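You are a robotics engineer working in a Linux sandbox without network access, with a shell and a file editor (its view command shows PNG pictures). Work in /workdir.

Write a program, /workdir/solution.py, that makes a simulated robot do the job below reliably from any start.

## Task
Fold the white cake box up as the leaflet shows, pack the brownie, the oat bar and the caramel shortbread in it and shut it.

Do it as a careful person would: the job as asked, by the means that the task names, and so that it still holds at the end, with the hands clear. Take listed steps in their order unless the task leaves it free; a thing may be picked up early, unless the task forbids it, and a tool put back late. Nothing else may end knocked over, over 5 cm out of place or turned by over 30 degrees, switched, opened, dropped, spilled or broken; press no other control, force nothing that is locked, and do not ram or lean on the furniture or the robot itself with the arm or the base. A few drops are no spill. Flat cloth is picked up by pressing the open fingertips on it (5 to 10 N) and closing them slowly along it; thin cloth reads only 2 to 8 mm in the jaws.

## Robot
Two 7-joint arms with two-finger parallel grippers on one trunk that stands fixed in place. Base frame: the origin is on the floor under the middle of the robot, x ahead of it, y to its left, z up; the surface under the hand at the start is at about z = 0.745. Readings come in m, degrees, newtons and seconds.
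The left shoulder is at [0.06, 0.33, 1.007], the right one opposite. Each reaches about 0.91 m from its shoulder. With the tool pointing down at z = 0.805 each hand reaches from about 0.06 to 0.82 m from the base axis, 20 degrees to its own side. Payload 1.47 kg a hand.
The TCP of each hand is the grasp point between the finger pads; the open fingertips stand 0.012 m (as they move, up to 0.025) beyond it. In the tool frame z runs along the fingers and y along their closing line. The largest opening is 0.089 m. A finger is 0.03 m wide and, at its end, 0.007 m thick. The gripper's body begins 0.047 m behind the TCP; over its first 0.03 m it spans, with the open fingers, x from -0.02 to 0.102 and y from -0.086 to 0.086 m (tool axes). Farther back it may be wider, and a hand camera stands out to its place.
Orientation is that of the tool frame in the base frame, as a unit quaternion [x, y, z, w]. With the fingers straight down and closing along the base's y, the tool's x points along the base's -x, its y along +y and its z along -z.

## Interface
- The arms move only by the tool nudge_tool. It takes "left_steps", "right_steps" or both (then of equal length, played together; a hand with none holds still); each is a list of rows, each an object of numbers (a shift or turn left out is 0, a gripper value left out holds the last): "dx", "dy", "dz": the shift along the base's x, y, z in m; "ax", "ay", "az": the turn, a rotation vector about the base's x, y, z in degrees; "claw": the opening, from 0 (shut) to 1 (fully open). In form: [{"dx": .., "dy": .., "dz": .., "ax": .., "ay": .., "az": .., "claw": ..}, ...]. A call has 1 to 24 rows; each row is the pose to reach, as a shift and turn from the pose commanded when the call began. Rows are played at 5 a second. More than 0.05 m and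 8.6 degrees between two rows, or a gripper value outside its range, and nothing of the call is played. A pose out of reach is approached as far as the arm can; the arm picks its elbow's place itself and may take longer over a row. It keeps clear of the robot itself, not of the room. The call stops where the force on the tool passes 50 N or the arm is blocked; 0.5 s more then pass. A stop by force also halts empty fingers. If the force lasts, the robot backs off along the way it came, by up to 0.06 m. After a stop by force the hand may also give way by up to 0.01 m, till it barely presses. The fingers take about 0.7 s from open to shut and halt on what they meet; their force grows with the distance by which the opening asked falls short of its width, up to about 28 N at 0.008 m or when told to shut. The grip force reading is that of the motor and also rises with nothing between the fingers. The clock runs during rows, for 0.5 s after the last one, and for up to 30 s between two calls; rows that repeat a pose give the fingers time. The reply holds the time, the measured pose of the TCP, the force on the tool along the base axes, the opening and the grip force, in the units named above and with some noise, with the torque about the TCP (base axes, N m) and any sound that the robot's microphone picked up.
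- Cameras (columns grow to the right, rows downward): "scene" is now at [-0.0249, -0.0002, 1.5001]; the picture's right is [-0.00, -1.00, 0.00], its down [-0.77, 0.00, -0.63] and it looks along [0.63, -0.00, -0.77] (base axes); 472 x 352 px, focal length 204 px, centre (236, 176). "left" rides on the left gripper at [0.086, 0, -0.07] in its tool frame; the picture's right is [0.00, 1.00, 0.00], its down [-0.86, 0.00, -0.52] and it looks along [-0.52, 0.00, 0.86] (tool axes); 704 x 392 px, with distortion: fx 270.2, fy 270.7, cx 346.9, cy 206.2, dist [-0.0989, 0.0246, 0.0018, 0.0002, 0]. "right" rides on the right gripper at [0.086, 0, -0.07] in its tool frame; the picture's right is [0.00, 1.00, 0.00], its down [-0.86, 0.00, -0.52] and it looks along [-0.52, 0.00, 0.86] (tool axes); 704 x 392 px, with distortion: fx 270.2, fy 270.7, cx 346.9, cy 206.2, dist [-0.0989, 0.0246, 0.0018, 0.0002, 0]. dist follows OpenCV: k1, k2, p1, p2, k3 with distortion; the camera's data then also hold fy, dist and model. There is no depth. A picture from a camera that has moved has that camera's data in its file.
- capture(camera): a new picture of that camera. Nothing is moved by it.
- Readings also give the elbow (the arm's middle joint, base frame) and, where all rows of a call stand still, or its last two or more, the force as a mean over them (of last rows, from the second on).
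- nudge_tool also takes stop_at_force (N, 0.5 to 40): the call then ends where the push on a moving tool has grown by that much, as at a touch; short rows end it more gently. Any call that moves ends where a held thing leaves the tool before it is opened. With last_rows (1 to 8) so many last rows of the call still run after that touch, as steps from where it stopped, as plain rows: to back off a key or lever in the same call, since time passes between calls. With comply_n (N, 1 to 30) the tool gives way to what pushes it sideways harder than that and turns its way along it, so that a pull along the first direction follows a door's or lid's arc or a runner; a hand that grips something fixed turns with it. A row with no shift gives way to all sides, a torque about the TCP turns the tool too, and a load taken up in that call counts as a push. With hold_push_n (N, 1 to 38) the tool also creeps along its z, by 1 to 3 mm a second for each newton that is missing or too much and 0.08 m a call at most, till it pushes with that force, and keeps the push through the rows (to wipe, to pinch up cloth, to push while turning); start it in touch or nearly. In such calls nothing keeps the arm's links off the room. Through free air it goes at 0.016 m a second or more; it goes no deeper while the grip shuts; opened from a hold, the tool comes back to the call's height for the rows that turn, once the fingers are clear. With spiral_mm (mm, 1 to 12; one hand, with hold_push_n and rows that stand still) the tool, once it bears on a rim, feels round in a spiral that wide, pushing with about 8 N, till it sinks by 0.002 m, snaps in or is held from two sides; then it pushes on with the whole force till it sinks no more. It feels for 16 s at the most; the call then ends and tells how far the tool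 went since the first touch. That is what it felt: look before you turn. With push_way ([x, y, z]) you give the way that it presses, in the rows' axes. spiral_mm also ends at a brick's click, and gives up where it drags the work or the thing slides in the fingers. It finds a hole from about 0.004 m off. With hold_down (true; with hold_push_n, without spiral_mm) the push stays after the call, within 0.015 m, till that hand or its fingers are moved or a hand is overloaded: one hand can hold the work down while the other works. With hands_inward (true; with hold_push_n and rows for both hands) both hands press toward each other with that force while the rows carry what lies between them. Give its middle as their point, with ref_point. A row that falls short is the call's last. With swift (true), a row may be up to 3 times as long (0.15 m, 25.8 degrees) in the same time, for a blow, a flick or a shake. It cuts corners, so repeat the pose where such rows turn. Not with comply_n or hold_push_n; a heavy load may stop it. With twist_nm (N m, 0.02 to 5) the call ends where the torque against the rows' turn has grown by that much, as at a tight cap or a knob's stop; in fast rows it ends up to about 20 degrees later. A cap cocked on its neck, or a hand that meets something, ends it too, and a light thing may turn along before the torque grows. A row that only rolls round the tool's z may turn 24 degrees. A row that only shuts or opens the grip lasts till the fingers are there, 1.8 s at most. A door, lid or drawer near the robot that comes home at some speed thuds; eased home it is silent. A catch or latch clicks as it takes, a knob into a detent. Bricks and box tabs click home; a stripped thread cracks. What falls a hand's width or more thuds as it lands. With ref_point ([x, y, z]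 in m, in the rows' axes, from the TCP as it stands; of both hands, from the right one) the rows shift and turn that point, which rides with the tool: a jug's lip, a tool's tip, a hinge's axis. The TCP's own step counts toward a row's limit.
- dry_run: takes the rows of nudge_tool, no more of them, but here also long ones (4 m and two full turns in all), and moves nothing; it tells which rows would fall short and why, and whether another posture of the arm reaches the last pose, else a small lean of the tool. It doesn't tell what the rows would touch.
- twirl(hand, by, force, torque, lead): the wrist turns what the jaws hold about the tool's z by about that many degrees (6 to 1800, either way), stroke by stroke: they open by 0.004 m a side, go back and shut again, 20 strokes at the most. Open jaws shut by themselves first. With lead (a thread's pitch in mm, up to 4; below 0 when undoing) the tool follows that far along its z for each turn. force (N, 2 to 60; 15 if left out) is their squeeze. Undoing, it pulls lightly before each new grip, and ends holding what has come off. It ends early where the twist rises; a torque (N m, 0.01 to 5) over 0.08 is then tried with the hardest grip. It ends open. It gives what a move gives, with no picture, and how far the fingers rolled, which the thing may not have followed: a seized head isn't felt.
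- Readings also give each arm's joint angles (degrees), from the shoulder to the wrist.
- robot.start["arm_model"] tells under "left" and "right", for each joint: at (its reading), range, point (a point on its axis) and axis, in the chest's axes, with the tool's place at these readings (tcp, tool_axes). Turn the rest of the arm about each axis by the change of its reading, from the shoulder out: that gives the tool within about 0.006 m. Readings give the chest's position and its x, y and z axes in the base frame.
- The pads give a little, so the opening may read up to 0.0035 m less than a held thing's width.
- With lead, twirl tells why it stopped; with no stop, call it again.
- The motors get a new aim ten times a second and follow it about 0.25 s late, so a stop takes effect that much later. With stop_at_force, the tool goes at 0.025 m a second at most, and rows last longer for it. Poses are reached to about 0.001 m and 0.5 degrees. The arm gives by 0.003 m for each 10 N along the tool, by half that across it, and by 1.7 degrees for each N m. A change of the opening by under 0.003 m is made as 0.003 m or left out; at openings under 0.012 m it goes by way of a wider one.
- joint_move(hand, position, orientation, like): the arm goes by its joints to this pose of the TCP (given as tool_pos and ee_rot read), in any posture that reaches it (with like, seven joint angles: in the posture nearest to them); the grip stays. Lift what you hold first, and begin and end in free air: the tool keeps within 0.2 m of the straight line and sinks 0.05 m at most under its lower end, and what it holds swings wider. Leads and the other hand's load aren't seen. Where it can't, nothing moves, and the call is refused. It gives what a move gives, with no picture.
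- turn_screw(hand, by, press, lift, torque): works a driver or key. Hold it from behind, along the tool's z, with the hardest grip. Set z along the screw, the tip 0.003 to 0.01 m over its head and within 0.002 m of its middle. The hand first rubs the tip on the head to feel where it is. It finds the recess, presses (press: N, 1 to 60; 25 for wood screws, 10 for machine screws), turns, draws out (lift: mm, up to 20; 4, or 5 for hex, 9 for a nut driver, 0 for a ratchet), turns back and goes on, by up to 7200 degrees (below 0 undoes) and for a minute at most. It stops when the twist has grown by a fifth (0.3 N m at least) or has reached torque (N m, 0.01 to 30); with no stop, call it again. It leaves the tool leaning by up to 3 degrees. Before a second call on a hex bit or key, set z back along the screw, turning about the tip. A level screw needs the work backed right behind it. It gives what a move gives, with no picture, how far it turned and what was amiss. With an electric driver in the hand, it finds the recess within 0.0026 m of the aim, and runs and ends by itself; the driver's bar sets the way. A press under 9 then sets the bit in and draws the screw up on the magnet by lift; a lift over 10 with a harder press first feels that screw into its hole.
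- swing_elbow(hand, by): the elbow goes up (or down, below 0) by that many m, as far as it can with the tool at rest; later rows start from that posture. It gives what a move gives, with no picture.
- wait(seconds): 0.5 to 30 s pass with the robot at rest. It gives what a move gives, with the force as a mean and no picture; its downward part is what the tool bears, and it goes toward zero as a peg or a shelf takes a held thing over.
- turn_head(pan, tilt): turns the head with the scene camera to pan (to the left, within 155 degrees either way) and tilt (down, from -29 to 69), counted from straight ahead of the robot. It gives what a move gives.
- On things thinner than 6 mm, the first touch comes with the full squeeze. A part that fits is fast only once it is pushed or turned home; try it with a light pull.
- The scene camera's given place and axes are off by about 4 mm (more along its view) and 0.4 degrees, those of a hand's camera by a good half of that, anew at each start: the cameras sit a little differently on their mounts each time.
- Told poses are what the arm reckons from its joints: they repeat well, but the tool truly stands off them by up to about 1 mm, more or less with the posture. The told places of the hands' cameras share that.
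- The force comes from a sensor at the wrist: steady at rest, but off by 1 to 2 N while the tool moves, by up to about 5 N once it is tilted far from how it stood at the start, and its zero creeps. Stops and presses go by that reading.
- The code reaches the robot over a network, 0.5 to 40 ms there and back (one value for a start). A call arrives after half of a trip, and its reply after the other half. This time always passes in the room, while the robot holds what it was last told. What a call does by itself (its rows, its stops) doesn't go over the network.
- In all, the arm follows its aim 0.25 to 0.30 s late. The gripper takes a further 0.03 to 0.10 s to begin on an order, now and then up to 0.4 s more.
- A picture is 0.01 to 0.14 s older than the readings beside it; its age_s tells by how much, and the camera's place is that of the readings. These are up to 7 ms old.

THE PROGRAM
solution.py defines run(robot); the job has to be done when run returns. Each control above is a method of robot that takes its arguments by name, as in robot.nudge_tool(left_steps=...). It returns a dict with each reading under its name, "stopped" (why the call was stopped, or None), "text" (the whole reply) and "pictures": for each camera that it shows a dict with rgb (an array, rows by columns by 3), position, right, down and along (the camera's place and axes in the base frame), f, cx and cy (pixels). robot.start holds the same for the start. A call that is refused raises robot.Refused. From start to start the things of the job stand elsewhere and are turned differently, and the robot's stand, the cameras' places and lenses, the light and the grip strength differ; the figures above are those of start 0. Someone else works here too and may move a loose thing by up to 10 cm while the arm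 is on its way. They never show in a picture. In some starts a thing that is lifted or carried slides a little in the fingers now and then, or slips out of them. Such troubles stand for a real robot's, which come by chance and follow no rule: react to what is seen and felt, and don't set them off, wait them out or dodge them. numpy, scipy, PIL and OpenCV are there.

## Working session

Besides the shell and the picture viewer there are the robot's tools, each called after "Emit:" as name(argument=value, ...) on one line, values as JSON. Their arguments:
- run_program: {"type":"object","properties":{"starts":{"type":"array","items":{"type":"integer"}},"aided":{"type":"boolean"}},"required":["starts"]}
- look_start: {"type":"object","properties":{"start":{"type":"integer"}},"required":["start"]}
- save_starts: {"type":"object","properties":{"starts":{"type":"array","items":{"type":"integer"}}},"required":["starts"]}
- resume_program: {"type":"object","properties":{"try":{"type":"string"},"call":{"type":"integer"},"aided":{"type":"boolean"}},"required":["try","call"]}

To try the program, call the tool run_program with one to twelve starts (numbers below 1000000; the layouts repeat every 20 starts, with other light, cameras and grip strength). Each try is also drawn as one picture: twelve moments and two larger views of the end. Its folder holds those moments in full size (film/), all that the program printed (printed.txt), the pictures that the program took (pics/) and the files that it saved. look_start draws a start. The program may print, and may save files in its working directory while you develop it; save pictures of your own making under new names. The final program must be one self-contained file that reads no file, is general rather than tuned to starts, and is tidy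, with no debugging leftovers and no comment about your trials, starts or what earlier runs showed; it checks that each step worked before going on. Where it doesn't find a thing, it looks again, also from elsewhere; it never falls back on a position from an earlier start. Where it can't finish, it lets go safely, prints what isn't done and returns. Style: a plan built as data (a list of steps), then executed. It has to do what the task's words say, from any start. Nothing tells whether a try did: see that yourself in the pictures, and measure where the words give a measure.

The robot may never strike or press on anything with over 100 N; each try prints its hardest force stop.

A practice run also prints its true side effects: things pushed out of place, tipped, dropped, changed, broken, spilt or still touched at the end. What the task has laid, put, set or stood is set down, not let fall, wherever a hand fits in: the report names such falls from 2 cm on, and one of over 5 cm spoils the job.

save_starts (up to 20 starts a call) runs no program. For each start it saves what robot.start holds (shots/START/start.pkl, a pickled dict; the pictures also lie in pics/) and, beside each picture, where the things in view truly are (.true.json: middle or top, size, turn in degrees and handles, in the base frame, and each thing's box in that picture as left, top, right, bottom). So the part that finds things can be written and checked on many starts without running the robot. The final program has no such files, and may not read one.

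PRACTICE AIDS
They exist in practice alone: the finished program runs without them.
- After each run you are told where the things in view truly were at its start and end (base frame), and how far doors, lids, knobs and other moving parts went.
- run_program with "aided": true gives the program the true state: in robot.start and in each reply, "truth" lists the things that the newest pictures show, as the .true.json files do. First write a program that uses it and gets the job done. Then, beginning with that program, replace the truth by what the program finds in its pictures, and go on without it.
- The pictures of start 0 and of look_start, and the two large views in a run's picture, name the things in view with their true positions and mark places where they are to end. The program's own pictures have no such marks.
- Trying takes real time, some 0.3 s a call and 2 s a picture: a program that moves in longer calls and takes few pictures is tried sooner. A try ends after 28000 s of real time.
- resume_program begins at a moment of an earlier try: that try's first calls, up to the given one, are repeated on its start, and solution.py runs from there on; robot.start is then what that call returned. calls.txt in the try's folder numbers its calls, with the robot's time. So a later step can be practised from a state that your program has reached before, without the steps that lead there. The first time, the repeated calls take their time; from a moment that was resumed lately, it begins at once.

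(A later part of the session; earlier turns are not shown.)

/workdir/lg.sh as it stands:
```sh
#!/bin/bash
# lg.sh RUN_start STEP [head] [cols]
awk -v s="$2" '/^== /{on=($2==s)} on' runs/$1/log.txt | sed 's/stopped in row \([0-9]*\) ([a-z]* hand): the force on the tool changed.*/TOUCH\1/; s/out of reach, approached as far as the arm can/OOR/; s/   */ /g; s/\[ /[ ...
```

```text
truly, parts that move: white cake box left side turns from 90 (shut) to 0 (open) degrees: 0 at the start, 0 to 161.3 on the way, 89.2 at the end; white cake box left front ear turns from 90 (shut) to 0 (open) degrees: -0 at the start, -78.7 to 157.8 on the way, 89.6 at the end; white cake box front wall turns from 90 (shut) to 0 (open) degrees: -0 at the start, -0.1 to 90.5 on the way, 89.5 at the end; white cake box wall top turns from 90 (shut) to 0 (open) degrees: -0 at the start, -0 to 82.1 on the way, 79.9 at the end; white cake box left back ear turns from 90 (shut) to 0 (open) degrees: 0 at the start, -78.7 to 156.3 on the way, 90 at the end; white cake box inner wall turns from 90 (shut) to 0 (open) degrees: 0 at the start, 0 to 126.3 on the way, 99.1 at the end; white cake box back wall turns from 90 (shut) to 0 (open) degrees: -0 at the start, -0.7 to 90.5 on the way, 90 at the end; white cake box right side turns from 90 (shut) to 0 (open) degrees: 0 at the start, 0 to 160.9 on the way, 89.2 at the end
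END None

start 203: the program ran to its end; ended at 913 s after 539 calls; force stops 0; side effects: none; picture: runs/078_start203/film.png
truly, at the start (base frame, m): white cake box middle [0.443, 0.097, 0.746], turned 36.0 degrees; brownie middle [0.623, -0.229, 0.765], turned 77.0 degrees; white cake box inside top [0.442, 0.099, 0.748], turned 36.0 degrees; oat bar middle [0.537, -0.203, 0.764], turned 70.0 degrees; caramel shortbread middle [0.451, -0.177, 0.764], turned 75.0 degrees; serving slate middle [0.537, -0.203, 0.749], turned 73.0 degrees; white cake box left front ear middle [0.423, -0.064, 0.746], turned to -0.0 degrees (shut 90.0, open 0.0); white cake box inner wall middle [0.547, -0.043, 0.746], turned to -0.0 degrees (shut 90.0, open 0.0); white cake box back wall middle [0.374, 0.191, 0.746], turned to -0.0 degrees (shut 90.0, open 0.0); white cake box wall top middle [0.53, -0.02, 0.746], turned to -0.0 degrees (shut 90.0, open 0.0); white cake box right back ear middle [0.464, 0.258, 0.746], turned to 0.0 degrees (shut 90.0, open 0.0); white cake box right side middle [0.533, 0.164, 0.746], turned to -0.0 degrees (shut 90.0, open 0.0); white cake box front wall middle [0.513, 0.003, 0.746], turned to -0.0 degrees (shut 90.0, open 0.0); white cake box left back ear middle [0.284, 0.125, 0.746], turned to 0.0 degrees (shut 90.0, open 0.0); white cake box lid middle [0.307, 0.282, 0.746], turned to -0.0 degrees (shut 90.0, open 0.0); white cake box left side middle [0.353, 0.03, 0.746], turned to 0.0 degrees (shut 90.0, open 0.0)
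truly, at the end (base frame, m): white cake box middle [0.486, 0.157, 0.746], turned 1.0 degrees; brownie middle [0.445, 0.181, 0.76], turned 91.0 degrees; white cake box inside top [0.486, 0.159, 0.748], turned 1.0 degrees; oat bar middle [0.506, 0.125, 0.759], turned 1.0 degrees; caramel shortbread middle [0.516, 0.195, 0.759], turned 91.0 degrees; white cake box lid middle [0.485, 0.254, 0.869], turned to 56.4 degrees (shut 90.0, open 0.0); white cake box lid flap middle [0.485, 0.211, 0.963], turned to 37.2 degrees (shut 90.0, open 0.0); white cake box wall top middle [0.487, 0.069, 0.798], turned to 77.1 degrees (shut 90.0, open 0.0); white cake box front wall middle [0.487, 0.066, 0.772], turned to 89.6 degrees (shut 90.0, open 0.0); white cake box left lid wing middle [0.402, 0.234, 0.866], turned to 88.0 degrees (shut 90.0, open 0.0); white cake box right lid wing middle [0.568, 0.235, 0.866], turned to 88.1 degrees (shut 90.0, open 0.0); white cake box back wall middle [0.485, 0.265, 0.767], turned to 51.3 degrees (shut 90.0, open 0.0); white cake box left back ear middle [0.426, 0.247, 0.772], turned to 86.5 degrees (shut 90.0, open 0.0); white cake box right back ear middle [0.543, 0.248, 0.772], turned to 86.5 degrees (shut 90.0, open 0.0); serving slate middle [0.537, -0.203, 0.749], turned 73.0 degrees; white cake box left side middle [0.399, 0.156, 0.772], turned to 89.0 degrees (shut 90.0, open 0.0)
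truly, parts that move: white cake box left front ear turns from 90 (shut) to 0 (open) degrees: -0 at the start, -78.8 to 157.4 on the way, 89.6 at the end; white cake box inner wall turns from 90 (shut) to 0 (open) degrees: -0 at the start, -0 to 125.7 on the way, 101.9 at the end; white cake box back wall turns from 90 (shut) to 0 (open) degrees: -0 at the start, -0.6 to 90.5 on the way, 51.3 at the end; white cake box wall top turns from 90 (shut) to 0 (open) degrees: -0 at the start, -0 to 80.7 on the way, 77.1 at the end; white cake box right back ear turns from 90 (shut) to 0 (open) degrees: 0 at the start, -76.9 to 98.5 on the way, 86.5 at the end; white cake box right side turns from 90 (shut) to 0 (open) degrees: -0 at the start, -0 to 160.7 on the way, 89 at the end; white cake box front wall turns from 90 (shut) to 0 (open) degrees: -0 at the start, -0.1 to 90.6 on the way, 89.6 at the end; white cake box left back ear turns from 90 (shut) to 0 (open) degrees: 0 at the start, -78.7 to 156.4 on the way, 86.5 at the end
shut the lid: the lid does not go down
shut the lid: the lid does not go down
shut the lid: the lid's wings jam
shut the lid: the lid's wings jam
shut the lid: the lid's wings jam
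FAILED 19 shut the lid

start 206: the program ran to its end; ended at 806 s after 504 calls; force stops 0; side effects: none; picture: runs/078_start206/film.png
truly, at the start (base frame, m): white cake box middle [0.463, 0.082, 0.746], turned 8.0 degrees; brownie middle [0.655, -0.241, 0.765], turned -70.0 degrees; white cake box inside top [0.463, 0.084, 0.748], turned 8.0 degrees; oat bar middle [0.742, -0.217, 0.764], turned -77.0 degrees; caramel shortbread middle [0.828, -0.193, 0.764], turned -72.0 degrees; white cake box left side middle [0.352, 0.067, 0.746], turned to 0.0 degrees (shut 90.0, open 0.0); white cake box left back ear middle [0.336, 0.182, 0.746], turned to 0.0 degrees (shut 90.0, open 0.0); white cake box back wall middle [0.447, 0.198, 0.746], turned to -0.0 degrees (shut 90.0, open 0.0); white cake box left front ear middle [0.368, -0.05, 0.746], turned to -0.0 degrees (shut 90.0, open 0.0); white cake box front wall middle [0.479, -0.034, 0.746], turned to -0.0 degrees (shut 90.0, open 0.0); white cake box wall top middle [0.483, -0.063, 0.746], turned to -0.0 degrees (shut 90.0, open 0.0); white cake box right side middle [0.574, 0.098, 0.746], turned to 0.0 degrees (shut 90.0, open 0.0); white cake box inner wall middle [0.487, -0.091, 0.746], turned to 0.0 degrees (shut 90.0, open 0.0); white cake box right back ear middle [0.558, 0.213, 0.746], turned to 0.0 degrees (shut 90.0, open 0.0); white cake box left lid wing middle [0.33, 0.298, 0.746], turned to 0.0 degrees (shut 90.0, open 0.0); white cake box lid middle [0.431, 0.309, 0.746], turned to 0.0 degrees (shut 90.0, open 0.0)
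truly, at the end (base frame, m): white cake box middle [0.469, 0.149, 0.746], turned 1.0 degrees; white cake box wall top middle [0.47, 0.061, 0.798], turned to 80.1 degrees (shut 90.0, open 0.0); white cake box front wall middle [0.47, 0.057, 0.772], turned to 89.5 degrees (shut 90.0, open 0.0); white cake box lid flap middle [0.47, 0.068, 0.775], turned to 89.7 degrees (shut 90.0, open 0.0); white cake box inner wall middle [0.47, 0.064, 0.774], turned to 99.0 degrees (shut 90.0, open 0.0); white cake box back wall middle [0.467, 0.241, 0.772], turned to 90.0 degrees (shut 90.0, open 0.0); white cake box right front ear middle [0.528, 0.062, 0.772], turned to 89.6 degrees (shut 90.0, open 0.0); white cake box right back ear middle [0.525, 0.239, 0.772], turned to 89.6 degrees (shut 90.0, open 0.0); white cake box lid middle [0.469, 0.154, 0.797], turned to 90.5 degrees (shut 90.0, open 0.0); white cake box left lid wing middle [0.387, 0.15, 0.777], turned to 90.6 degrees (shut 90.0, open 0.0); white cake box right lid wing middle [0.55, 0.152, 0.777], turned to 92.8 degrees (shut 90.0, open 0.0); white cake box left side middle [0.382, 0.148, 0.772], turned to 89.2 degrees (shut 90.0, open 0.0); white cake box right side middle [0.556, 0.151, 0.772], turned to 89.2 degrees (shut 90.0, open 0.0); cake box leaflet middle [0.763, 0.206, 0.878], turned -88.0 degrees; serving slate middle [0.742, -0.217, 0.749], turned -74.0 degrees
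truly, parts that move: white cake box left side turns from 90 (shut) to 0 (open) degrees: 0 at the start, 0 to 161.4 on the way, 89.2 at the end; white cake box left back ear turns from 90 (shut) to 0 (open) degrees: 0 at the start, -78.8 to 155.2 on the way, 90 at the end; white cake box back wall turns from 90 (shut) to 0 (open) degrees: -0 at the start, -0.7 to 90.5 on the way, 90 at the end; white cake box left front ear turns from 90 (shut) to 0 (open) degrees: -0 at the start, -78.9 to 157.7 on the way, 89.6 at the end; white cake box front wall turns from 90 (shut) to 0 (open) degrees: -0 at the start, -0.1 to 90.6 on the way, 89.5 at the end; white cake box wall top turns from 90 (shut) to 0 (open) degrees: -0 at the start, -0.3 to 82.2 on the way, 80.1 at the end; white cake box right side turns from 90 (shut) to 0 (open) degrees: 0 at the start, 0 to 160.7 on the way, 89.2 at the end; white cake box inner wall turns from 90 (shut) to 0 (open) degrees: 0 at the start, 0 to 126 on the way, 99 at the end
END None

start 209: the program ran to its end; ended at 776 s after 474 calls; force stops 1, the hardest at 50 N; side effects: none; picture: runs/078_start209/film.png
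truly, at the start (base frame, m): white cake box middle [0.45, 0.085, 0.746], turned 1.0 degrees; brownie middle [0.52, -0.225, 0.765], turned -96.0 degrees; white cake box inside top [0.45, 0.086, 0.748], turned 1.0 degrees; oat bar middle [0.609, -0.242, 0.764], turned -103.0 degrees; caramel shortbread middle [0.697, -0.258, 0.764], turned -98.0 degrees; white cake box left side middle [0.338, 0.083, 0.746], turned to -0.0 degrees (shut 90.0, open 0.0); white cake box left front ear middle [0.341, -0.035, 0.746], turned to -0.0 degrees (shut 90.0, open 0.0); white cake box front wall middle [0.452, -0.032, 0.746], turned to -0.0 degrees (shut 90.0, open 0.0); white cake box wall top middle [0.453, -0.061, 0.746], turned to -0.0 degrees (shut 90.0, open 0.0); white cake box inner wall middle [0.454, -0.09, 0.746], turned to 0.0 degrees (shut 90.0, open 0.0); white cake box left back ear middle [0.336, 0.199, 0.746], turned to 0.0 degrees (shut 90.0, open 0.0); white cake box back wall middle [0.448, 0.202, 0.746], turned to -0.0 degrees (shut 90.0, open 0.0); white cake box right side middle [0.563, 0.087, 0.746], turned to 0.0 degrees (shut 90.0, open 0.0); white cake box right front ear middle [0.564, -0.031, 0.746], turned to -0.0 degrees (shut 90.0, open 0.0); serving slate middle [0.609, -0.242, 0.749], turned -100.0 degrees; white cake box right back ear middle [0.56, 0.204, 0.746], turned to 0.0 degrees (shut 90.0, open 0.0)
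truly, at the end (base frame, m): white cake box middle [0.49, 0.145, 0.746], turned 1.0 degrees; white cake box wall top middle [0.492, 0.057, 0.798], turned to 78.7 degrees (shut 90.0, open 0.0); white cake box lid flap middle [0.492, 0.064, 0.776], turned to 89.9 degrees (shut 90.0, open 0.0); white cake box back wall middle [0.487, 0.237, 0.772], turned to 90.0 degrees (shut 90.0, open 0.0); white cake box front wall middle [0.492, 0.053, 0.772], turned to 89.6 degrees (shut 90.0, open 0.0); white cake box inner wall middle [0.492, 0.061, 0.774], turned to 100.4 degrees (shut 90.0, open 0.0); white cake box right front ear middle [0.549, 0.058, 0.772], turned to 89.6 degrees (shut 90.0, open 0.0); white cake box right back ear middle [0.546, 0.235, 0.772], turned to 89.6 degrees (shut 90.0, open 0.0); white cake box lid middle [0.489, 0.15, 0.797], turned to 90.3 degrees (shut 90.0, open 0.0); white cake box left lid wing middle [0.408, 0.145, 0.777], turned to 90.8 degrees (shut 90.0, open 0.0); white cake box right lid wing middle [0.571, 0.149, 0.777], turned to 90.6 degrees (shut 90.0, open 0.0); white cake box left side middle [0.403, 0.143, 0.772], turned to 89.2 degrees (shut 90.0, open 0.0); white cake box right side middle [0.576, 0.147, 0.772], turned to 89.2 degrees (shut 90.0, open 0.0); serving slate middle [0.609, -0.242, 0.749], turned -100.0 degrees; cake box leaflet middle [0.843, 0.227, 0.878], turned -88.0 degrees
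truly, parts that move: white cake box left side turns from 90 (shut) to 0 (open) degrees: -0 at the start, -0 to 160.8 on the way, 89.2 at the end; white cake box left front ear turns from 90 (shut) to 0 (open) degrees: -0 at the start, -77 to 158.2 on the way, 89.6 at the end; white cake box front wall turns from 90 (shut) to 0 (open) degrees: -0 at the start, -0.1 to 90.6 on the way, 89.6 at the end; white cake box wall top turns from 90 (shut) to 0 (open) degrees: -0 at the start, -0 to 80.8 on the way, 78.7 at the end; white cake box inner wall turns from 90 (shut) to 0 (open) degrees: 0 at the start, 0 to 125.6 on the way, 100.4 at the end; white cake box left back ear turns from 90 (shut) to 0 (open) degrees: 0 at the start, -76.9 to 155.2 on the way, 90 at the end; white cake box back wall turns from 90 (shut) to 0 (open) degrees: -0 at the start, -0.7 to 90.5 on the way, 90 at the end; white cake box right side turns from 90 (shut) to 0 (open) degrees: 0 at the start, 0 to 160.6 on the way, 89.2 at the end
slide the blank to the work place: stopped in row 21 (right hand): the force on the tool passed its limit at 50 N (the readings are from after the stop); the commanded pose is now the measured one
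END None

start 210: the program ran to its end; ended at 763 s after 472 calls; force stops 0; side effects: none; picture: runs/078_start210/film.png
truly, at the start (base frame, m): white cake box middle [0.496, -0.081, 0.746], turned 4.0 degrees; brownie middle [0.832, -0.34, 0.765], turned 86.0 degrees; white cake box inside top [0.495, -0.079, 0.748], turned 4.0 degrees; oat bar middle [0.743, -0.327, 0.764], turned 79.0 degrees; caramel shortbread middle [0.653, -0.314, 0.764], turned 84.0 degrees; white cake box inner wall middle [0.508, -0.255, 0.746], turned to 0.0 degrees (shut 90.0, open 0.0); white cake box left front ear middle [0.392, -0.206, 0.746], turned to -0.0 degrees (shut 90.0, open 0.0); white cake box wall top middle [0.506, -0.227, 0.746], turned to -0.0 degrees (shut 90.0, open 0.0); white cake box front wall middle [0.504, -0.198, 0.746], turned to -0.0 degrees (shut 90.0, open 0.0); white cake box left back ear middle [0.376, 0.028, 0.746], turned to 0.0 degrees (shut 90.0, open 0.0); white cake box left lid wing middle [0.378, 0.144, 0.746], turned to 0.0 degrees (shut 90.0, open 0.0); white cake box back wall middle [0.488, 0.036, 0.746], turned to -0.0 degrees (shut 90.0, open 0.0); white cake box lid middle [0.48, 0.148, 0.746], turned to 0.0 degrees (shut 90.0, open 0.0); white cake box left side middle [0.384, -0.089, 0.746], turned to 0.0 degrees (shut 90.0, open 0.0); white cake box right front ear middle [0.615, -0.19, 0.746], turned to -0.0 degrees (shut 90.0, open 0.0); white cake box right back ear middle [0.599, 0.043, 0.746], turned to 0.0 degrees (shut 90.0, open 0.0)
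truly, at the end (base frame, m): white cake box middle [0.489, 0.155, 0.746], turned -1.0 degrees; white cake box wall top middle [0.488, 0.067, 0.798], turned to 79.8 degrees (shut 90.0, open 0.0); white cake box lid flap middle [0.488, 0.074, 0.776], turned to 88.9 degrees (shut 90.0, open 0.0); white cake box back wall middle [0.491, 0.247, 0.772], turned to 88.9 degrees (shut 90.0, open 0.0); white cake box front wall middle [0.488, 0.063, 0.772], turned to 89.5 degrees (shut 90.0, open 0.0); white cake box inner wall middle [0.488, 0.07, 0.774], turned to 99.3 degrees (shut 90.0, open 0.0); white cake box right front ear middle [0.546, 0.066, 0.772], turned to 89.6 degrees (shut 90.0, open 0.0); white cake box right back ear middle [0.549, 0.243, 0.772], turned to 89.5 degrees (shut 90.0, open 0.0); white cake box lid middle [0.489, 0.161, 0.797], turned to 91.1 degrees (shut 90.0, open 0.0); white cake box left lid wing middle [0.408, 0.159, 0.777], turned to 90.7 degrees (shut 90.0, open 0.0); white cake box right lid wing middle [0.571, 0.157, 0.777], turned to 91.3 degrees (shut 90.0, open 0.0); white cake box left side middle [0.403, 0.156, 0.772], turned to 89.2 degrees (shut 90.0, open 0.0); white cake box right side middle [0.576, 0.154, 0.772], turned to 89.2 degrees (shut 90.0, open 0.0); cake box leaflet middle [0.827, 0.136, 0.878], turned -84.0 degrees
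truly, parts that move: white cake box inner wall turns from 90 (shut) to 0 (open) degrees: 0 at the start, 0 to 124.8 on the way, 99.3 at the end; white cake box left front ear turns from 90 (shut) to 0 (open) degrees: -0 at the start, -78.3 to 157.2 on the way, 89.8 at the end; white cake box wall top turns from 90 (shut) to 0 (open) degrees: -0 at the start, -0 to 81.9 on the way, 79.8 at the end; white cake box front wall turns from 90 (shut) to 0 (open) degrees: -0 at the start, -0 to 90.6 on the way, 89.5 at the end; white cake box left back ear turns from 90 (shut) to 0 (open) degrees: 0 at the start, -78.2 to 156.8 on the way, 90 at the end; white cake box left lid wing turns from 90 (shut) to 0 (open) degrees: 0 at the start, -0.8 to 172 on the way, 90.7 at the end; white cake box back wall turns from 90 (shut) to 0 (open) degrees: -0 at the start, -0.5 to 90.5 on the way, 88.9 at the end; white cake box lid turns from 90 (shut) to 0 (open) degrees: 0 at the start, -0.4 to 91.1 on the way, 91.1 at the end
END None

start 211: the program ran to its end; ended at 788 s after 494 calls; force stops 0; side effects: none; picture: runs/078_start211/film.png
truly, at the start (base frame, m): white cake box middle [0.521, 0.221, 0.746], turned -7.0 degrees; brownie middle [0.682, -0.188, 0.765], turned 55.0 degrees; white cake box inside top [0.521, 0.222, 0.748], turned -7.0 degrees; oat bar middle [0.611, -0.132, 0.764], turned 48.0 degrees; caramel shortbread middle [0.541, -0.075, 0.764], turned 53.0 degrees; white cake box left front ear middle [0.395, 0.119, 0.746], turned to -0.0 degrees (shut 90.0, open 0.0); white cake box left side middle [0.41, 0.235, 0.746], turned to 0.0 degrees (shut 90.0, open 0.0); white cake box front wall middle [0.506, 0.104, 0.746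], turned to -0.0 degrees (shut 90.0, open 0.0); white cake box wall top middle [0.502, 0.076, 0.746], turned to -0.0 degrees (shut 90.0, open 0.0); white cake box inner wall middle [0.499, 0.048, 0.746], turned to 0.0 degrees (shut 90.0, open 0.0); serving slate middle [0.611, -0.132, 0.749], turned 51.0 degrees; white cake box left back ear middle [0.425, 0.351, 0.746], turned to 0.0 degrees (shut 90.0, open 0.0); white cake box right front ear middle [0.617, 0.09, 0.746], turned to -0.0 degrees (shut 90.0, open 0.0); white cake box back wall middle [0.536, 0.337, 0.746], turned to -0.0 degrees (shut 90.0, open 0.0); white cake box right side middle [0.632, 0.206, 0.746], turned to 0.0 degrees (shut 90.0, open 0.0)
truly, at the end (base frame, m): white cake box middle [0.484, 0.155, 0.746], turned 2.0 degrees; white cake box wall top middle [0.487, 0.067, 0.798], turned to 78.3 degrees (shut 90.0, open 0.0); white cake box lid flap middle [0.487, 0.074, 0.775], turned to 89.9 degrees (shut 90.0, open 0.0); white cake box front wall middle [0.487, 0.064, 0.772], turned to 89.6 degrees (shut 90.0, open 0.0); white cake box back wall middle [0.481, 0.247, 0.772], turned to 90.0 degrees (shut 90.0, open 0.0); white cake box inner wall middle [0.487, 0.071, 0.774], turned to 100.7 degrees (shut 90.0, open 0.0); white cake box right front ear middle [0.545, 0.069, 0.772], turned to 89.6 degrees (shut 90.0, open 0.0); white cake box right back ear middle [0.54, 0.246, 0.772], turned to 89.6 degrees (shut 90.0, open 0.0); white cake box lid middle [0.484, 0.16, 0.797], turned to 90.3 degrees (shut 90.0, open 0.0); white cake box right lid wing middle [0.566, 0.16, 0.777], turned to 90.7 degrees (shut 90.0, open 0.0); white cake box right side middle [0.571, 0.158, 0.772], turned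 to 89.2 degrees (shut 90.0, open 0.0); white cake box left side middle [0.398, 0.152, 0.772], turned to 89.2 degrees (shut 90.0, open 0.0); serving slate middle [0.611, -0.132, 0.749], turned 51.0 degrees; cake box leaflet middle [0.839, 0.301, 0.878], turned -84.0 degrees
truly, parts that move: white cake box left front ear turns from 90 (shut) to 0 (open) degrees: -0 at the start, -78.9 to 157.7 on the way, 89.6 at the end; white cake box left side turns from 90 (shut) to 0 (open) degrees: 0 at the start, -0.4 to 161.4 on the way, 89.2 at the end; white cake box front wall turns from 90 (shut) to 0 (open) degrees: -0 at the start, -0.1 to 90.5 on the way, 89.6 at the end; white cake box wall top turns from 90 (shut) to 0 (open) degrees: -0 at the start, -0 to 80.4 on the way, 78.3 at the end; white cake box inner wall turns from 90 (shut) to 0 (open) degrees: 0 at the start, 0 to 126 on the way, 100.7 at the end; white cake box left back ear turns from 90 (shut) to 0 (open) degrees: 0 at the start, -78.8 to 156.1 on the way, 90 at the end; white cake box right front ear turns from 90 (shut) to 0 (open) degrees: -0 at the start, -76.7 to 90.5 on the way, 89.6 at the end; white cake box back wall turns from 90 (shut) to 0 (open) degrees: -0 at the start, -0.8 to 90.5 on the way, 90 at the end
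END None

start 212: the program ran to its end; ended at 803 s after 505 calls; force stops 0; side effects: none; picture: runs/078_start212/film.png
truly, at the start (base frame, m): white cake box middle [0.493, 0.122, 0.746], turned 7.0 degrees; brownie middle [0.394, -0.374, 0.765], turned -8.0 degrees; white cake box inside top [0.493, 0.124, 0.748], turned 7.0 degrees; oat bar middle [0.412, -0.286, 0.764], turned -15.0 degrees; caramel shortbread middle [0.43, -0.198, 0.764], turned -10.0 degrees; serving slate middle [0.412, -0.286, 0.749], turned -12.0 degrees; white cake box front wall middle [0.508, 0.006, 0.746], turned to -0.0 degrees (shut 90.0, open 0.0); white cake box wall top middle [0.512, -0.023, 0.746], turned to -0.0 degrees (shut 90.0, open 0.0); white cake box inner wall middle [0.515, -0.051, 0.746], turned to 0.0 degrees (shut 90.0, open 0.0); white cake box right front ear middle [0.619, 0.019, 0.746], turned to -0.0 degrees (shut 90.0, open 0.0); white cake box left front ear middle [0.397, -0.009, 0.746], turned to -0.0 degrees (shut 90.0, open 0.0); white cake box right side middle [0.605, 0.136, 0.746], turned to 0.0 degrees (shut 90.0, open 0.0); white cake box left side middle [0.382, 0.108, 0.746], turned to 0.0 degrees (shut 90.0, open 0.0); cake box leaflet middle [0.736, 0.197, 0.878], turned -87.0 degrees; white cake box back wall middle [0.479, 0.238, 0.746], turned to -0.0 degrees (shut 90.0, open 0.0); white cake box right back ear middle [0.59, 0.252, 0.746], turned to 0.0 degrees (shut 90.0, open 0.0)
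truly, at the end (base frame, m): white cake box middle [0.449, 0.148, 0.746], turned 3.0 degrees; white cake box wall top middle [0.453, 0.06, 0.798], turned to 77.5 degrees (shut 90.0, open 0.0); white cake box lid flap middle [0.453, 0.067, 0.776], turned to 90.0 degrees (shut 90.0, open 0.0); white cake box back wall middle [0.445, 0.239, 0.772], turned to 90.0 degrees (shut 90.0, open 0.0); white cake box front wall middle [0.453, 0.056, 0.772], turned to 89.6 degrees (shut 90.0, open 0.0); white cake box inner wall middle [0.453, 0.063, 0.774], turned to 101.5 degrees (shut 90.0, open 0.0); white cake box right front ear middle [0.511, 0.062, 0.772], turned to 89.6 degrees (shut 90.0, open 0.0); white cake box right back ear middle [0.503, 0.239, 0.772], turned to 89.6 degrees (shut 90.0, open 0.0); white cake box lid middle [0.449, 0.153, 0.797], turned to 90.2 degrees (shut 90.0, open 0.0); white cake box left lid wing middle [0.367, 0.146, 0.777], turned to 90.7 degrees (shut 90.0, open 0.0); white cake box right lid wing middle [0.531, 0.153, 0.777], turned to 90.2 degrees (shut 90.0, open 0.0); white cake box right side middle [0.536, 0.152, 0.772], turned to 89.2 degrees (shut 90.0, open 0.0); white cake box left side middle [0.362, 0.144, 0.772], turned to 89.2 degrees (shut 90.0, open 0.0); cake box leaflet middle [0.736, 0.197, 0.878], turned -87.0 degrees; serving slate middle [0.412, -0.286, 0.749], turned -12.0 degrees
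truly, parts that move: white cake box front wall turns from 90 (shut) to 0 (open) degrees: -0 at the start, -0.1 to 90.6 on the way, 89.6 at the end; white cake box wall top turns from 90 (shut) to 0 (open) degrees: -0 at the start, -0 to 79.7 on the way, 77.5 at the end; white cake box inner wall turns from 90 (shut) to 0 (open) degrees: 0 at the start, 0 to 125.2 on the way, 101.5 at the end; white cake box right front ear turns from 90 (shut) to 0 (open) degrees: -0 at the start, -76.4 to 90.7 on the way, 89.6 at the end; white cake box left front ear turns from 90 (shut) to 0 (open) degrees: -0 at the start, -78.8 to 157.2 on the way, 89.6 at the end; white cake box right side turns from 90 (shut) to 0 (open) degrees: 0 at the start, 0 to 160.6 on the way, 89.2 at the end; white cake box left side turns from 90 (shut) to 0 (open) degrees: 0 at the start, 0 to 161.4 on the way, 89.2 at the end; white cake box back wall turns from 90 (shut) to 0 (open) degrees: -0 at the start, -0.4 to 90.5 on the way, 90 at the end
END None

start 213: the program ran to its end; ended at 753 s after 464 calls; force stops 0; side effects: none; picture: runs/078_start213/film.png
truly, at the start (base frame, m): white cake box middle [0.467, 0.101, 0.746], turned 11.0 degrees; brownie middle [0.746, -0.17, 0.765], turned 98.0 degrees; white cake box inside top [0.466, 0.103, 0.748], turned 11.0 degrees; oat bar middle [0.657, -0.177, 0.764], turned 91.0 degrees; caramel shortbread middle [0.567, -0.183, 0.764], turned 96.0 degrees; white cake box back wall middle [0.445, 0.216, 0.746], turned to -0.0 degrees (shut 90.0, open 0.0); white cake box left side middle [0.356, 0.08, 0.746], turned to 0.0 degrees (shut 90.0, open 0.0); white cake box right side middle [0.577, 0.122, 0.746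], turned to 0.0 degrees (shut 90.0, open 0.0); white cake box left back ear middle [0.335, 0.195, 0.746], turned to 0.0 degrees (shut 90.0, open 0.0); white cake box front wall middle [0.488, -0.014, 0.746], turned to -0.0 degrees (shut 90.0, open 0.0); white cake box right back ear middle [0.555, 0.237, 0.746], turned to 0.0 degrees (shut 90.0, open 0.0); white cake box wall top middle [0.494, -0.042, 0.746], turned to -0.0 degrees (shut 90.0, open 0.0); white cake box left front ear middle [0.378, -0.035, 0.746], turned to -0.0 degrees (shut 90.0, open 0.0); white cake box right front ear middle [0.598, 0.007, 0.746], turned to -0.0 degrees (shut 90.0, open 0.0); white cake box inner wall middle [0.499, -0.07, 0.746], turned to -0.0 degrees (shut 90.0, open 0.0); white cake box lid middle [0.424, 0.326, 0.746], turned to 0.0 degrees (shut 90.0, open 0.0)
truly, at the end (base frame, m): white cake box middle [0.493, 0.146, 0.746], turned 0.0 degrees; white cake box wall top middle [0.493, 0.058, 0.798], turned to 79.7 degrees (shut 90.0, open 0.0); white cake box lid flap middle [0.493, 0.065, 0.776], turned to 90.1 degrees (shut 90.0, open 0.0); white cake box front wall middle [0.493, 0.054, 0.772], turned to 89.5 degrees (shut 90.0, open 0.0); white cake box inner wall middle [0.493, 0.062, 0.774], turned to 99.4 degrees (shut 90.0, open 0.0); white cake box back wall middle [0.492, 0.238, 0.772], turned to 90.0 degrees (shut 90.0, open 0.0); white cake box right front ear middle [0.551, 0.058, 0.772], turned to 89.6 degrees (shut 90.0, open 0.0); white cake box right back ear middle [0.551, 0.235, 0.772], turned to 89.6 degrees (shut 90.0, open 0.0); white cake box lid middle [0.493, 0.151, 0.797], turned to 90.0 degrees (shut 90.0, open 0.0); white cake box left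 lid wing middle [0.411, 0.147, 0.778], turned to 90.3 degrees (shut 90.0, open 0.0); white cake box right lid wing middle [0.575, 0.148, 0.778], turned to 90.5 degrees (shut 90.0, open 0.0); white cake box right side middle [0.58, 0.147, 0.772], turned to 89.2 degrees (shut 90.0, open 0.0); white cake box left side middle [0.406, 0.146, 0.772], turned to 89.2 degrees (shut 90.0, open 0.0); serving slate middle [0.657, -0.177, 0.749], turned 94.0 degrees; cake box leaflet middle [0.846, 0.223, 0.878], turned -98.0 degrees
truly, parts that move: white cake box back wall turns from 90 (shut) to 0 (open) degrees: -0 at the start, -0.6 to 90.5 on the way, 90 at the end; white cake box left side turns from 90 (shut) to 0 (open) degrees: 0 at the start, 0 to 161.2 on the way, 89.2 at the end; white cake box right side turns from 90 (shut) to 0 (open) degrees: 0 at the start, 0 to 160.8 on the way, 89.2 at the end; white cake box left back ear turns from 90 (shut) to 0 (open) degrees: 0 at the start, -78.3 to 156.7 on the way, 90 at the end; white cake box front wall turns from 90 (shut) to 0 (open) degrees: -0 at the start, -0.1 to 90.6 on the way, 89.5 at the end; white cake box right back ear turns from 90 (shut) to 0 (open) degrees: 0 at the start, -77.2 to 90 on the way, 89.6 at the end; white cake box wall top turns from 90 (shut) to 0 (open) degrees: -0 at the start, -0 to 81.7 on the way, 79.7 at the end; white cake box left front ear turns from 90 (shut) to 0 (open) degrees: -0 at the start, -78.3 to 157.3 on the way, 89.7 at the end
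END None

start 214: the program ran to its end; ended at 759 s after 472 calls; force stops 0; side effects: none; picture: runs/078_start214/film.png
truly, at the start (base frame, m): white cake box middle [0.442, 0.145, 0.746], turned 1.0 degrees; brownie middle [0.635, -0.179, 0.765], turned -31.0 degrees; white cake box inside top [0.442, 0.147, 0.748], turned 1.0 degrees; oat bar middle [0.687, -0.105, 0.764], turned -38.0 degrees; caramel shortbread middle [0.738, -0.031, 0.764], turned -33.0 degrees; white cake box back wall middle [0.439, 0.262, 0.746], turned to -0.0 degrees (shut 90.0, open 0.0); white cake box left side middle [0.33, 0.142, 0.746], turned to -0.0 degrees (shut 90.0, open 0.0); white cake box right side middle [0.554, 0.148, 0.746], turned to 0.0 degrees (shut 90.0, open 0.0); white cake box left back ear middle [0.327, 0.259, 0.746], turned to 0.0 degrees (shut 90.0, open 0.0); white cake box front wall middle [0.445, 0.028, 0.746], turned to -0.0 degrees (shut 90.0, open 0.0); white cake box right back ear middle [0.551, 0.265, 0.746], turned to 0.0 degrees (shut 90.0, open 0.0); white cake box wall top middle [0.446, -0.001, 0.746], turned to -0.0 degrees (shut 90.0, open 0.0); white cake box left front ear middle [0.333, 0.025, 0.746], turned to -0.0 degrees (shut 90.0, open 0.0); white cake box right front ear middle [0.557, 0.031, 0.746], turned to -0.0 degrees (shut 90.0, open 0.0); white cake box inner wall middle [0.447, -0.029, 0.746], turned to 0.0 degrees (shut 90.0, open 0.0); white cake box lid middle [0.436, 0.374, 0.746], turned to 0.0 degrees (shut 90.0, open 0.0)
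truly, at the end (base frame, m): white cake box middle [0.477, 0.15, 0.746], turned 1.0 degrees; white cake box wall top middle [0.479, 0.062, 0.798], turned to 79.6 degrees (shut 90.0, open 0.0); white cake box front wall middle [0.479, 0.058, 0.772], turned to 89.5 degrees (shut 90.0, open 0.0); white cake box back wall middle [0.475, 0.242, 0.772], turned to 89.8 degrees (shut 90.0, open 0.0); white cake box lid flap middle [0.479, 0.069, 0.775], turned to 89.5 degrees (shut 90.0, open 0.0); white cake box inner wall middle [0.479, 0.065, 0.774], turned to 99.5 degrees (shut 90.0, open 0.0); white cake box right front ear middle [0.536, 0.063, 0.772], turned to 89.6 degrees (shut 90.0, open 0.0); white cake box right back ear middle [0.534, 0.24, 0.772], turned to 89.6 degrees (shut 90.0, open 0.0); white cake box lid middle [0.477, 0.155, 0.797], turned to 90.6 degrees (shut 90.0, open 0.0); white cake box left lid wing middle [0.395, 0.15, 0.777], turned to 90.6 degrees (shut 90.0, open 0.0); white cake box right lid wing middle [0.559, 0.154, 0.777], turned to 90.2 degrees (shut 90.0, open 0.0); white cake box left side middle [0.39, 0.148, 0.772], turned to 89.2 degrees (shut 90.0, open 0.0); white cake box right side middle [0.564, 0.152, 0.772], turned to 89.2 degrees (shut 90.0, open 0.0); serving slate middle [0.687, -0.105, 0.749], turned -35.0 degrees; cake box leaflet middle [0.804, 0.383, 0.878], turned -92.0 degrees
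truly, parts that move: white cake box back wall turns from 90 (shut) to 0 (open) degrees: -0 at the start, -0.6 to 90.5 on the way, 89.8 at the end; white cake box left side turns from 90 (shut) to 0 (open) degrees: -0 at the start, -0 to 161.4 on the way, 89.2 at the end; white cake box right side turns from 90 (shut) to 0 (open) degrees: 0 at the start, 0 to 160.7 on the way, 89.2 at the end; white cake box left back ear turns from 90 (shut) to 0 (open) degrees: 0 at the start, -78.9 to 156.7 on the way, 90 at the end; white cake box front wall turns from 90 (shut) to 0 (open) degrees: -0 at the start, -0.1 to 90.6 on the way, 89.5 at the end; white cake box right back ear turns from 90 (shut) to 0 (open) degrees: 0 at the start, -76.9 to 90 on the way, 89.6 at the end; white cake box wall top turns from 90 (shut) to 0 (open) degrees: -0 at the start, -0 to 81.8 on the way, 79.6 at the end; white cake box left front ear turns from 90 (shut) to 0 (open) degrees: -0 at the start, -78.9 to 156 on the way, 89.7 at the end
END None

start 215: the program ran to its end; ended at 720 s after 454 calls; force stops 0; side effects: none; picture: runs/078_start215/film.png
truly, at the start (base frame, m): white cake box middle [0.495, 0.09, 0.746], turned -15.0 degrees; brownie middle [0.773, -0.32, 0.765], turned 43.0 degrees; white cake box inside top [0.496, 0.092, 0.748], turned -15.0 degrees; oat bar middle [0.716, -0.251, 0.764], turned 36.0 degrees; caramel shortbread middle [0.659, -0.181, 0.764], turned 41.0 degrees; white cake box left side middle [0.387, 0.12, 0.746], turned to 0.0 degrees (shut 90.0, open 0.0); white cake box back wall middle [0.526, 0.203, 0.746], turned to -0.0 degrees (shut 90.0, open 0.0); white cake box front wall middle [0.464, -0.023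, 0.746], turned to -0.0 degrees (shut 90.0, open 0.0); white cake box left back ear middle [0.418, 0.232, 0.746], turned to 0.0 degrees (shut 90.0, open 0.0); white cake box left front ear middle [0.356, 0.006, 0.746], turned to -0.0 degrees (shut 90.0, open 0.0); white cake box wall top middle [0.456, -0.051, 0.746], turned to -0.0 degrees (shut 90.0, open 0.0); white cake box right side middle [0.603, 0.06, 0.746], turned to 0.0 degrees (shut 90.0, open 0.0); white cake box inner wall middle [0.449, -0.078, 0.746], turned to 0.0 degrees (shut 90.0, open 0.0); white cake box right back ear middle [0.634, 0.173, 0.746], turned to 0.0 degrees (shut 90.0, open 0.0); white cake box right front ear middle [0.572, -0.053, 0.746], turned to -0.0 degrees (shut 90.0, open 0.0); white cake box lid middle [0.556, 0.311, 0.746], turned to 0.0 degrees (shut 90.0, open 0.0)
truly, at the end (base frame, m): white cake box middle [0.493, 0.152, 0.746], turned 3.0 degrees; white cake box wall top middle [0.497, 0.064, 0.798], turned to 78.6 degrees (shut 90.0, open 0.0); white cake box lid flap middle [0.497, 0.071, 0.776], turned to 89.7 degrees (shut 90.0, open 0.0); white cake box front wall middle [0.498, 0.061, 0.772], turned to 89.6 degrees (shut 90.0, open 0.0); white cake box back wall middle [0.488, 0.244, 0.772], turned to 89.7 degrees (shut 90.0, open 0.0); white cake box inner wall middle [0.497, 0.068, 0.774], turned to 100.4 degrees (shut 90.0, open 0.0); white cake box right front ear middle [0.555, 0.067, 0.772], turned to 89.6 degrees (shut 90.0, open 0.0); white cake box right back ear middle [0.546, 0.244, 0.772], turned to 89.6 degrees (shut 90.0, open 0.0); white cake box lid middle [0.492, 0.157, 0.797], turned to 90.5 degrees (shut 90.0, open 0.0); white cake box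 right lid wing middle [0.574, 0.159, 0.777], turned to 90.4 degrees (shut 90.0, open 0.0); white cake box right side middle [0.579, 0.157, 0.772], turned to 89.2 degrees (shut 90.0, open 0.0); white cake box left side middle [0.406, 0.148, 0.772], turned to 89.2 degrees (shut 90.0, open 0.0); cake box leaflet middle [0.831, 0.207, 0.878], turned -88.0 degrees; serving slate middle [0.716, -0.251, 0.749], turned 39.0 degrees
truly, parts that move: white cake box left side turns from 90 (shut) to 0 (open) degrees: 0 at the start, 0 to 161.2 on the way, 89.2 at the end; white cake box back wall turns from 90 (shut) to 0 (open) degrees: -0 at the start, -0.7 to 90.5 on the way, 89.7 at the end; white cake box front wall turns from 90 (shut) to 0 (open) degrees: -0 at the start, -0 to 90.5 on the way, 89.6 at the end; white cake box left back ear turns from 90 (shut) to 0 (open) degrees: 0 at the start, -78.4 to 156.3 on the way, 90 at the end; white cake box left front ear turns from 90 (shut) to 0 (open) degrees: -0 at the start, -78.5 to 156.4 on the way, 89.6 at the end; white cake box wall top turns from 90 (shut) to 0 (open) degrees: -0 at the start, -0 to 80.8 on the way, 78.6 at the end; white cake box right side turns from 90 (shut) to 0 (open) degrees: 0 at the start, 0 to 160.8 on the way, 89.2 at the end; white cake box inner wall turns from 90 (shut) to 0 (open) degrees: 0 at the start, 0 to 121.3 on the way, 100.4 at the end
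END None
```

```bash
cd /workdir; ./lg.sh 078_start203 19 46 190; ./lg.sh 078_start209 1 14 200
```

```text
== 19 shut the lid (after call 438)
 439 705s L [1.3 348.9 229.9] F[0.6 -0.2 0.5] j-92/-23 |[1 2 1] t0
 440 709s R [-0. -129.6 100.1] F[0.2 -0.2 0. ] j52/-44 |[1 2 1] t0
 look [480.2 145.5 -0.7] err [-0.4 -2.2 0.2] 0.89 0.3s
 444 712s R [0.7 -98.6 31.6] F[0.3 -0.1 0. ] j52/-52 |[1 3 1] t0
 445 716s L [0.7 286. 80.1] F[1.1 -0.1 0.7] j-86/-32 |[1 3 1] t0
 446 723s L [0.9 128.6 99.4] F[0.4 0.5 0.5] j-87/-21 BW=64 fBE=87 nBE=87 lid=19 |[1 3 1] t0
 447 727s L [1.7 60.2 63.2] F[0.2 0.4 4.2] j-68/-6 BW=90 fBE=90 nBE=90 lid=73 |[0 -2 1] t0
 448 729s R [-0.9 -135.3 110.1] F[0.2 -0.1 0.1] j47/-50 |[0 -2 1] t0
 look [478.1 143.6 0.5] err [-2.2 0.5 1.4] 0.87 lid=72.6+0.0 T=48.6-0.1 0.4s
 452 732s R [2.4 -79. 76.1] F[0.5 -6.4 3. ] j50/-52 BW=86 lid=79 T=86 |[3 2 1] t0
 453 733s L [4.5 61.8 63.5] F[3.3 5.5 7.4] j-68/-5 |[3 2 1] t0
 454 736s L [4.3 61.3 63.2] F[-1.8 6.7 18. ] j-65/-2 R [3.5 -81.6 65.6] F[0.8 -7.9 8.2] j50/-54 FW=90 T=89 |[3 2 1] t0
 455 739s R [0.2 -136.1 109.9] F[0.3 -0.3 0.2] j47/-50 BW=89 FW=90 lid=76 |[3 2 1] t0
 look [479.2 146.9 -0.3] err [-1.9 1.3 0.2] 0.78 lid=76.1+6.0 T=89.7+4.3 0.3s
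 459 742s R [-0.1 -68.5 100.5] F[0. -0.4 -0.2] j69/3 |[2 -1 1] t0
 460 743s R [-0.2 -67.6 97.3] F[0.3 0.2 0.2] j68/2 BW=88 lid=79 T=50 |[2 -1 1] t0 TOUCH5
!!!! shut the lid: the lid does not go down
 461 746s L [3. 93.3 175.7] F[0.7 -0.3 -0.2] j-108/1 lid=78 |[2 -1 1] t0
 462 750s R [-0.3 -105.8 208.6] F[0.3 -0.1 -0.1] j69/15 BW=55 fBE=87 lid=49 |[2 -1 1] t0
 look [480.9 144.8 -0.1] err [-0.2 -0.8 0.4] 0.82 BW=55.2+1.3 lid=49.1-3.0 5.0s
 466 757s L [0.5 349.2 230.3] F[1.2 -0.2 1. ] j-96/-21 nBE=86 lid=46 |[0 1 1] t0
 467 759s R [-0.6 -130. 100.6] F[0.2 -0.4 -0.5] j54/-45 |[0 1 1] t0
 look [481.4 150.5 -0.8] err [0.2 4.8 -0.3] 0.60 1.0s
 471 762s R [-0.4 -98.1 32.1] F[0.5 -1.4 0.3] j53/-52 BW=48 |[0 -1 1] t0
 472 765s L [0. 285.7 80.9] F[1. -0.1 1.2] j-88/-30 |[0 -1 1] t0
 473 773s L [0.1 128.8 99.4] F[0.5 -0.2 0.8] j-89/-16 |[0 -1 1] t0
 474 777s L [0.5 59.5 63.5] F[0.6 -0.3 3.1] j-71/-2 BW=87 fBE=89 nBE=89 lid=78 |[1 -1 1] t0
 475 778s R [-0.7 -135.7 110.3] F[0.1 0.2 0.3] j50/-50 |[0 -1 1] t0
 look [478.7 150.3 -0.1] err [-2.7 1.2 0.4] 0.76 lid=78.9-7.3 T=49.2+44.5 0.3s
 479 782s R [0.5 -76.5 75. ] F[0.1 -3.2 0.5] j53/-52 lid=82 T=69 |[3 8 1] t0
 480 782s L [0.2 59.6 61. ] F[1. 0.3 1.7] j-71/-0 lid=85 T=50 |[3 8 1] t0
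 481 785s L [0.5 58.9 57.9] F[-0. 1. 2.9] j-68/2 R [-0.4 -76.4 63.6] F[-2. -2.4 7.5] j52/-53 lid=89 T=36 |[3 8 1] t0
 482 788s R [-1. -135.5 109.2] F[0.1 -0.3 -0.1] j50/-50 BW=88 |[3 8 1] t0
 look [480.8 159.1 -0. ] err [-0.7 0.7 0.3] 0.94 lid=88.4-0.6 T=36.0+2.9 2.4s
 486 792s L [-0.1 60.5 63.3] F[0.4 0.4 1.3] j-74/-2 BW=87 lid=80 T=38 |[1 -1 1] t0
 487 796s R [-0.4 -75.7 74.3] F[0.3 -1.5 0.4] j54/-51 lid=83 T=58 |[1 11 1] t0
 488 797s L [0.3 59.4 61.2] F[0.7 0.7 1.1] j-72/-1 lid=85 T=49 |[1 11 1] t0
 489 799s L [0.3 58.9 58. ] F[-0.8 0.4 4.9] j-69/1 R [-0.6 -76. 62.5] F[-1.4 -1.7 4.7] j53/-53 lid=89 T=38 |[1 11 1] t0
 490 803s R [0. -135.2 109.5] F[0. -0.4 -0.1] j50/-50 |[1 11 1] t0
 look [480.6 171.4 0. ] err [-1.3 1. 0.2] 0.74 lid=88.6-5.8 T=38.3+55.6 0.3s
 494 805s R [-0.3 -67.8 100. ] F[0.6 -0.7 0.1] j72/4 BW=88 |[1 -1 1] t0
 495 809s R [-0.5 -67.8 61.3] F[-0.3 -1.1 2.9] j69/-1 lid=90 T=16 |[1 -1 1] t0 TOUCH15
!!!! shut the lid: the lid does not go down
 496 812s L [0.7 82. 169.8] F[0.3 -0. 0.1] j-105/3 |[1 -1 1] t0
 497 815s R [-0.7 -106.8 171.3] F[0.3 0.1 0. ] j72/10 BW=54 fBE=87 lid=56 T=37 |[1 0 1] t0
== 1 slide the blank to the work place (after call 13)
 14 20s L [-0. 116.6 70.3] F[-0.2 -0.1 -0.5] j13/3 R [-0.7 -116.8 69.7] F[-0.1 0.1 -0.3] w0.0/18 j25/24 |[0 3 1] t0
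 look [449.4 82.7 1.1] err [-1. -1.9 0.1] 0.96 0.2s
 18 21s L [0.4 117.3 12.8] F[0.1 -0.1 -0.1] j13/-1 R [0.4 -116.6 12.5] F[0. 0.5 -0.5] w0.0/18 j25/23 |[1 2 1] t0
 19 23s L [0. 117.4 2.6] F[-4.3 1.5 10.8] j13/-2 R [0.3 -117. 2.7] F[-3.6 -2.6 9.4] w0.0/18 j25/22 |[2 2 1] t0
 20 27s L [27. 153.6 3.5] F[0.3 -0.3 0.3] j8/-10 R [24.6 -77.7 3.6] F[-0.5 0.8 1.6] w0.0/0 j29/28 |[24 34 1] t0 stopped in row 21 (right hand): the force on the tool passed its limit at 50 N (the read
!!!! slide the blank to the work place: stopped in row 21 (right hand): the force on the tool passed its limit at 50 N (the readings are from after the stop); the commanded pose is now the measured on
 21 30s L [27.8 170.7 121.6] F[0.1 0.2 -0.2] j7/-4 |[25 34 1] t0
 22 33s R [24.5 -94.2 121.9] F[-0.3 0.1 -0.2] w0.0/0 j27/28 |[25 34 2] t0
 look [472.8 114.1 0.2] err [-0.8 -2.5 -0.1] 0.98 0.4s
 26 35s L [-0.1 117.3 70.7] F[0.1 -0. -0.1] j9/-3 R [0.6 -116.4 70.5] F[0.5 0.1 0.1] w0.0/0 j28/28 |[1 3 2] t0
 look [472.6 114.2 0.2] err [-1.1 -2.3 -0.1] 0.97 0.2s
 30 36s L [-0.2 116.8 11.9] F[0.2 0.1 -0.2] w0.0/19 j8/-7 R [0.3 -116.6 11.6] F[0.1 0.3 0. ] w0.0/0 j28/27 |[1 3 2] t0
 31 38s L [-0.1 117.2 2.4] F[-4.4 1.1 10.1] w0.0/19 j8/-8 R [0.4 -116.9 3.2] F[-3.5 -2.9 9.5] w0.0/0 j28/26 |[1 3 1] t0
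```

```bash
cd /workdir && ./lg.sh 078_start213 19 30 190
```

```text
== 19 shut the lid (after call 436)
 437 708s L [0.8 349.1 230.3] F[-0.4 1.1 0.8] j-92/-22
 438 712s R [0. -129.8 100.7] F[0.3 -0.4 0.2] j39/-44
 look [492.3 148.9 0.6] err [0.1 -2.4 0.2] 0.89 0.3s
 442 715s R [-0. -97.9 31.8] F[0.2 -0.4 0. ] j40/-51 |[0 2 1] t0
 443 718s L [1.1 286.1 80.5] F[-0.3 1. 1.4] j-87/-31 |[0 2 1] t0
 444 725s L [0.2 128.8 99.5] F[-0.8 1.7 1.1] j-87/-19 BW=64 nBE=88 fBE=88 lid=19 |[0 2 1] t0
 445 729s L [1.2 59.8 64.3] F[-0.4 1.9 4.1] j-67/-4 BW=90 nBE=90 fBE=90 lid=70 |[1 -3 1] t0
 446 731s R [0.3 -135. 110.1] F[-0.1 0. 0.2] j35/-49 |[1 -2 1] t0
 look [492.7 145. 0.6] err [0.1 -1.6 0.3] 0.92 lid=70.3+0.6 T=49.1+1.2 0.4s
 450 734s R [1. -76.8 75. ] F[0.2 -4.3 0.7] j37/-51 BW=86 lid=77 T=96 |[0 2 1] t0
 451 735s L [1.3 60.6 63.6] F[-3.5 5.1 9.4] j-65/-1 BW=90 lid=73 T=103 |[0 2 1] t0
 452 738s L [1.5 59.8 61.1] F[-2.5 3.8 10.5] j-62/1 R [1. -78.3 59.7] F[0.8 -4.1 0.6] j39/-53 lid=78 T=105 |[0 2 1] t0
 453 741s R [-0.1 -134.8 110.5] F[0.1 -0.4 0.4] j35/-49 lid=80 T=96 |[0 1 1] t0
 look [490.2 147.5 1.4] err [-2.4 1. 1.1] 0.89 lid=80.3+0.4 T=96.0-2.1 0.3s
 457 744s R [-0.1 -67.9 100.1] F[0.2 -0.4 0.4] j55/4 |[3 -2 1] t0
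 458 747s R [0.7 -67.6 55.7] F[0.2 -0.3 1.8] j55/-1 lid=90 T=91 |[3 -2 1] t0
 459 749s L [4.5 85.4 137. ] F[-0.7 0.5 0.7] j-93/-4 |[3 -2 1] t0
 460 750s R [0.6 -67.4 62.7] F[-0.1 -0.5 0.2] j55/-0 |[3 -2 1] t0
 461 753s L [0.7 139.8 199.8] F[-0.4 0.7 0.7] j-112/7 R [0.2 -140.3 200.2] F[-0.3 -0.6 0.5] j59/19 |[3 -2 1] t0
 look [493.9 146.6 0.4] err [1.3 0.2 0.1] 0.95 BW=90.0+0.3 lid=90.0-1.8 0.4s
!!!! END None
```

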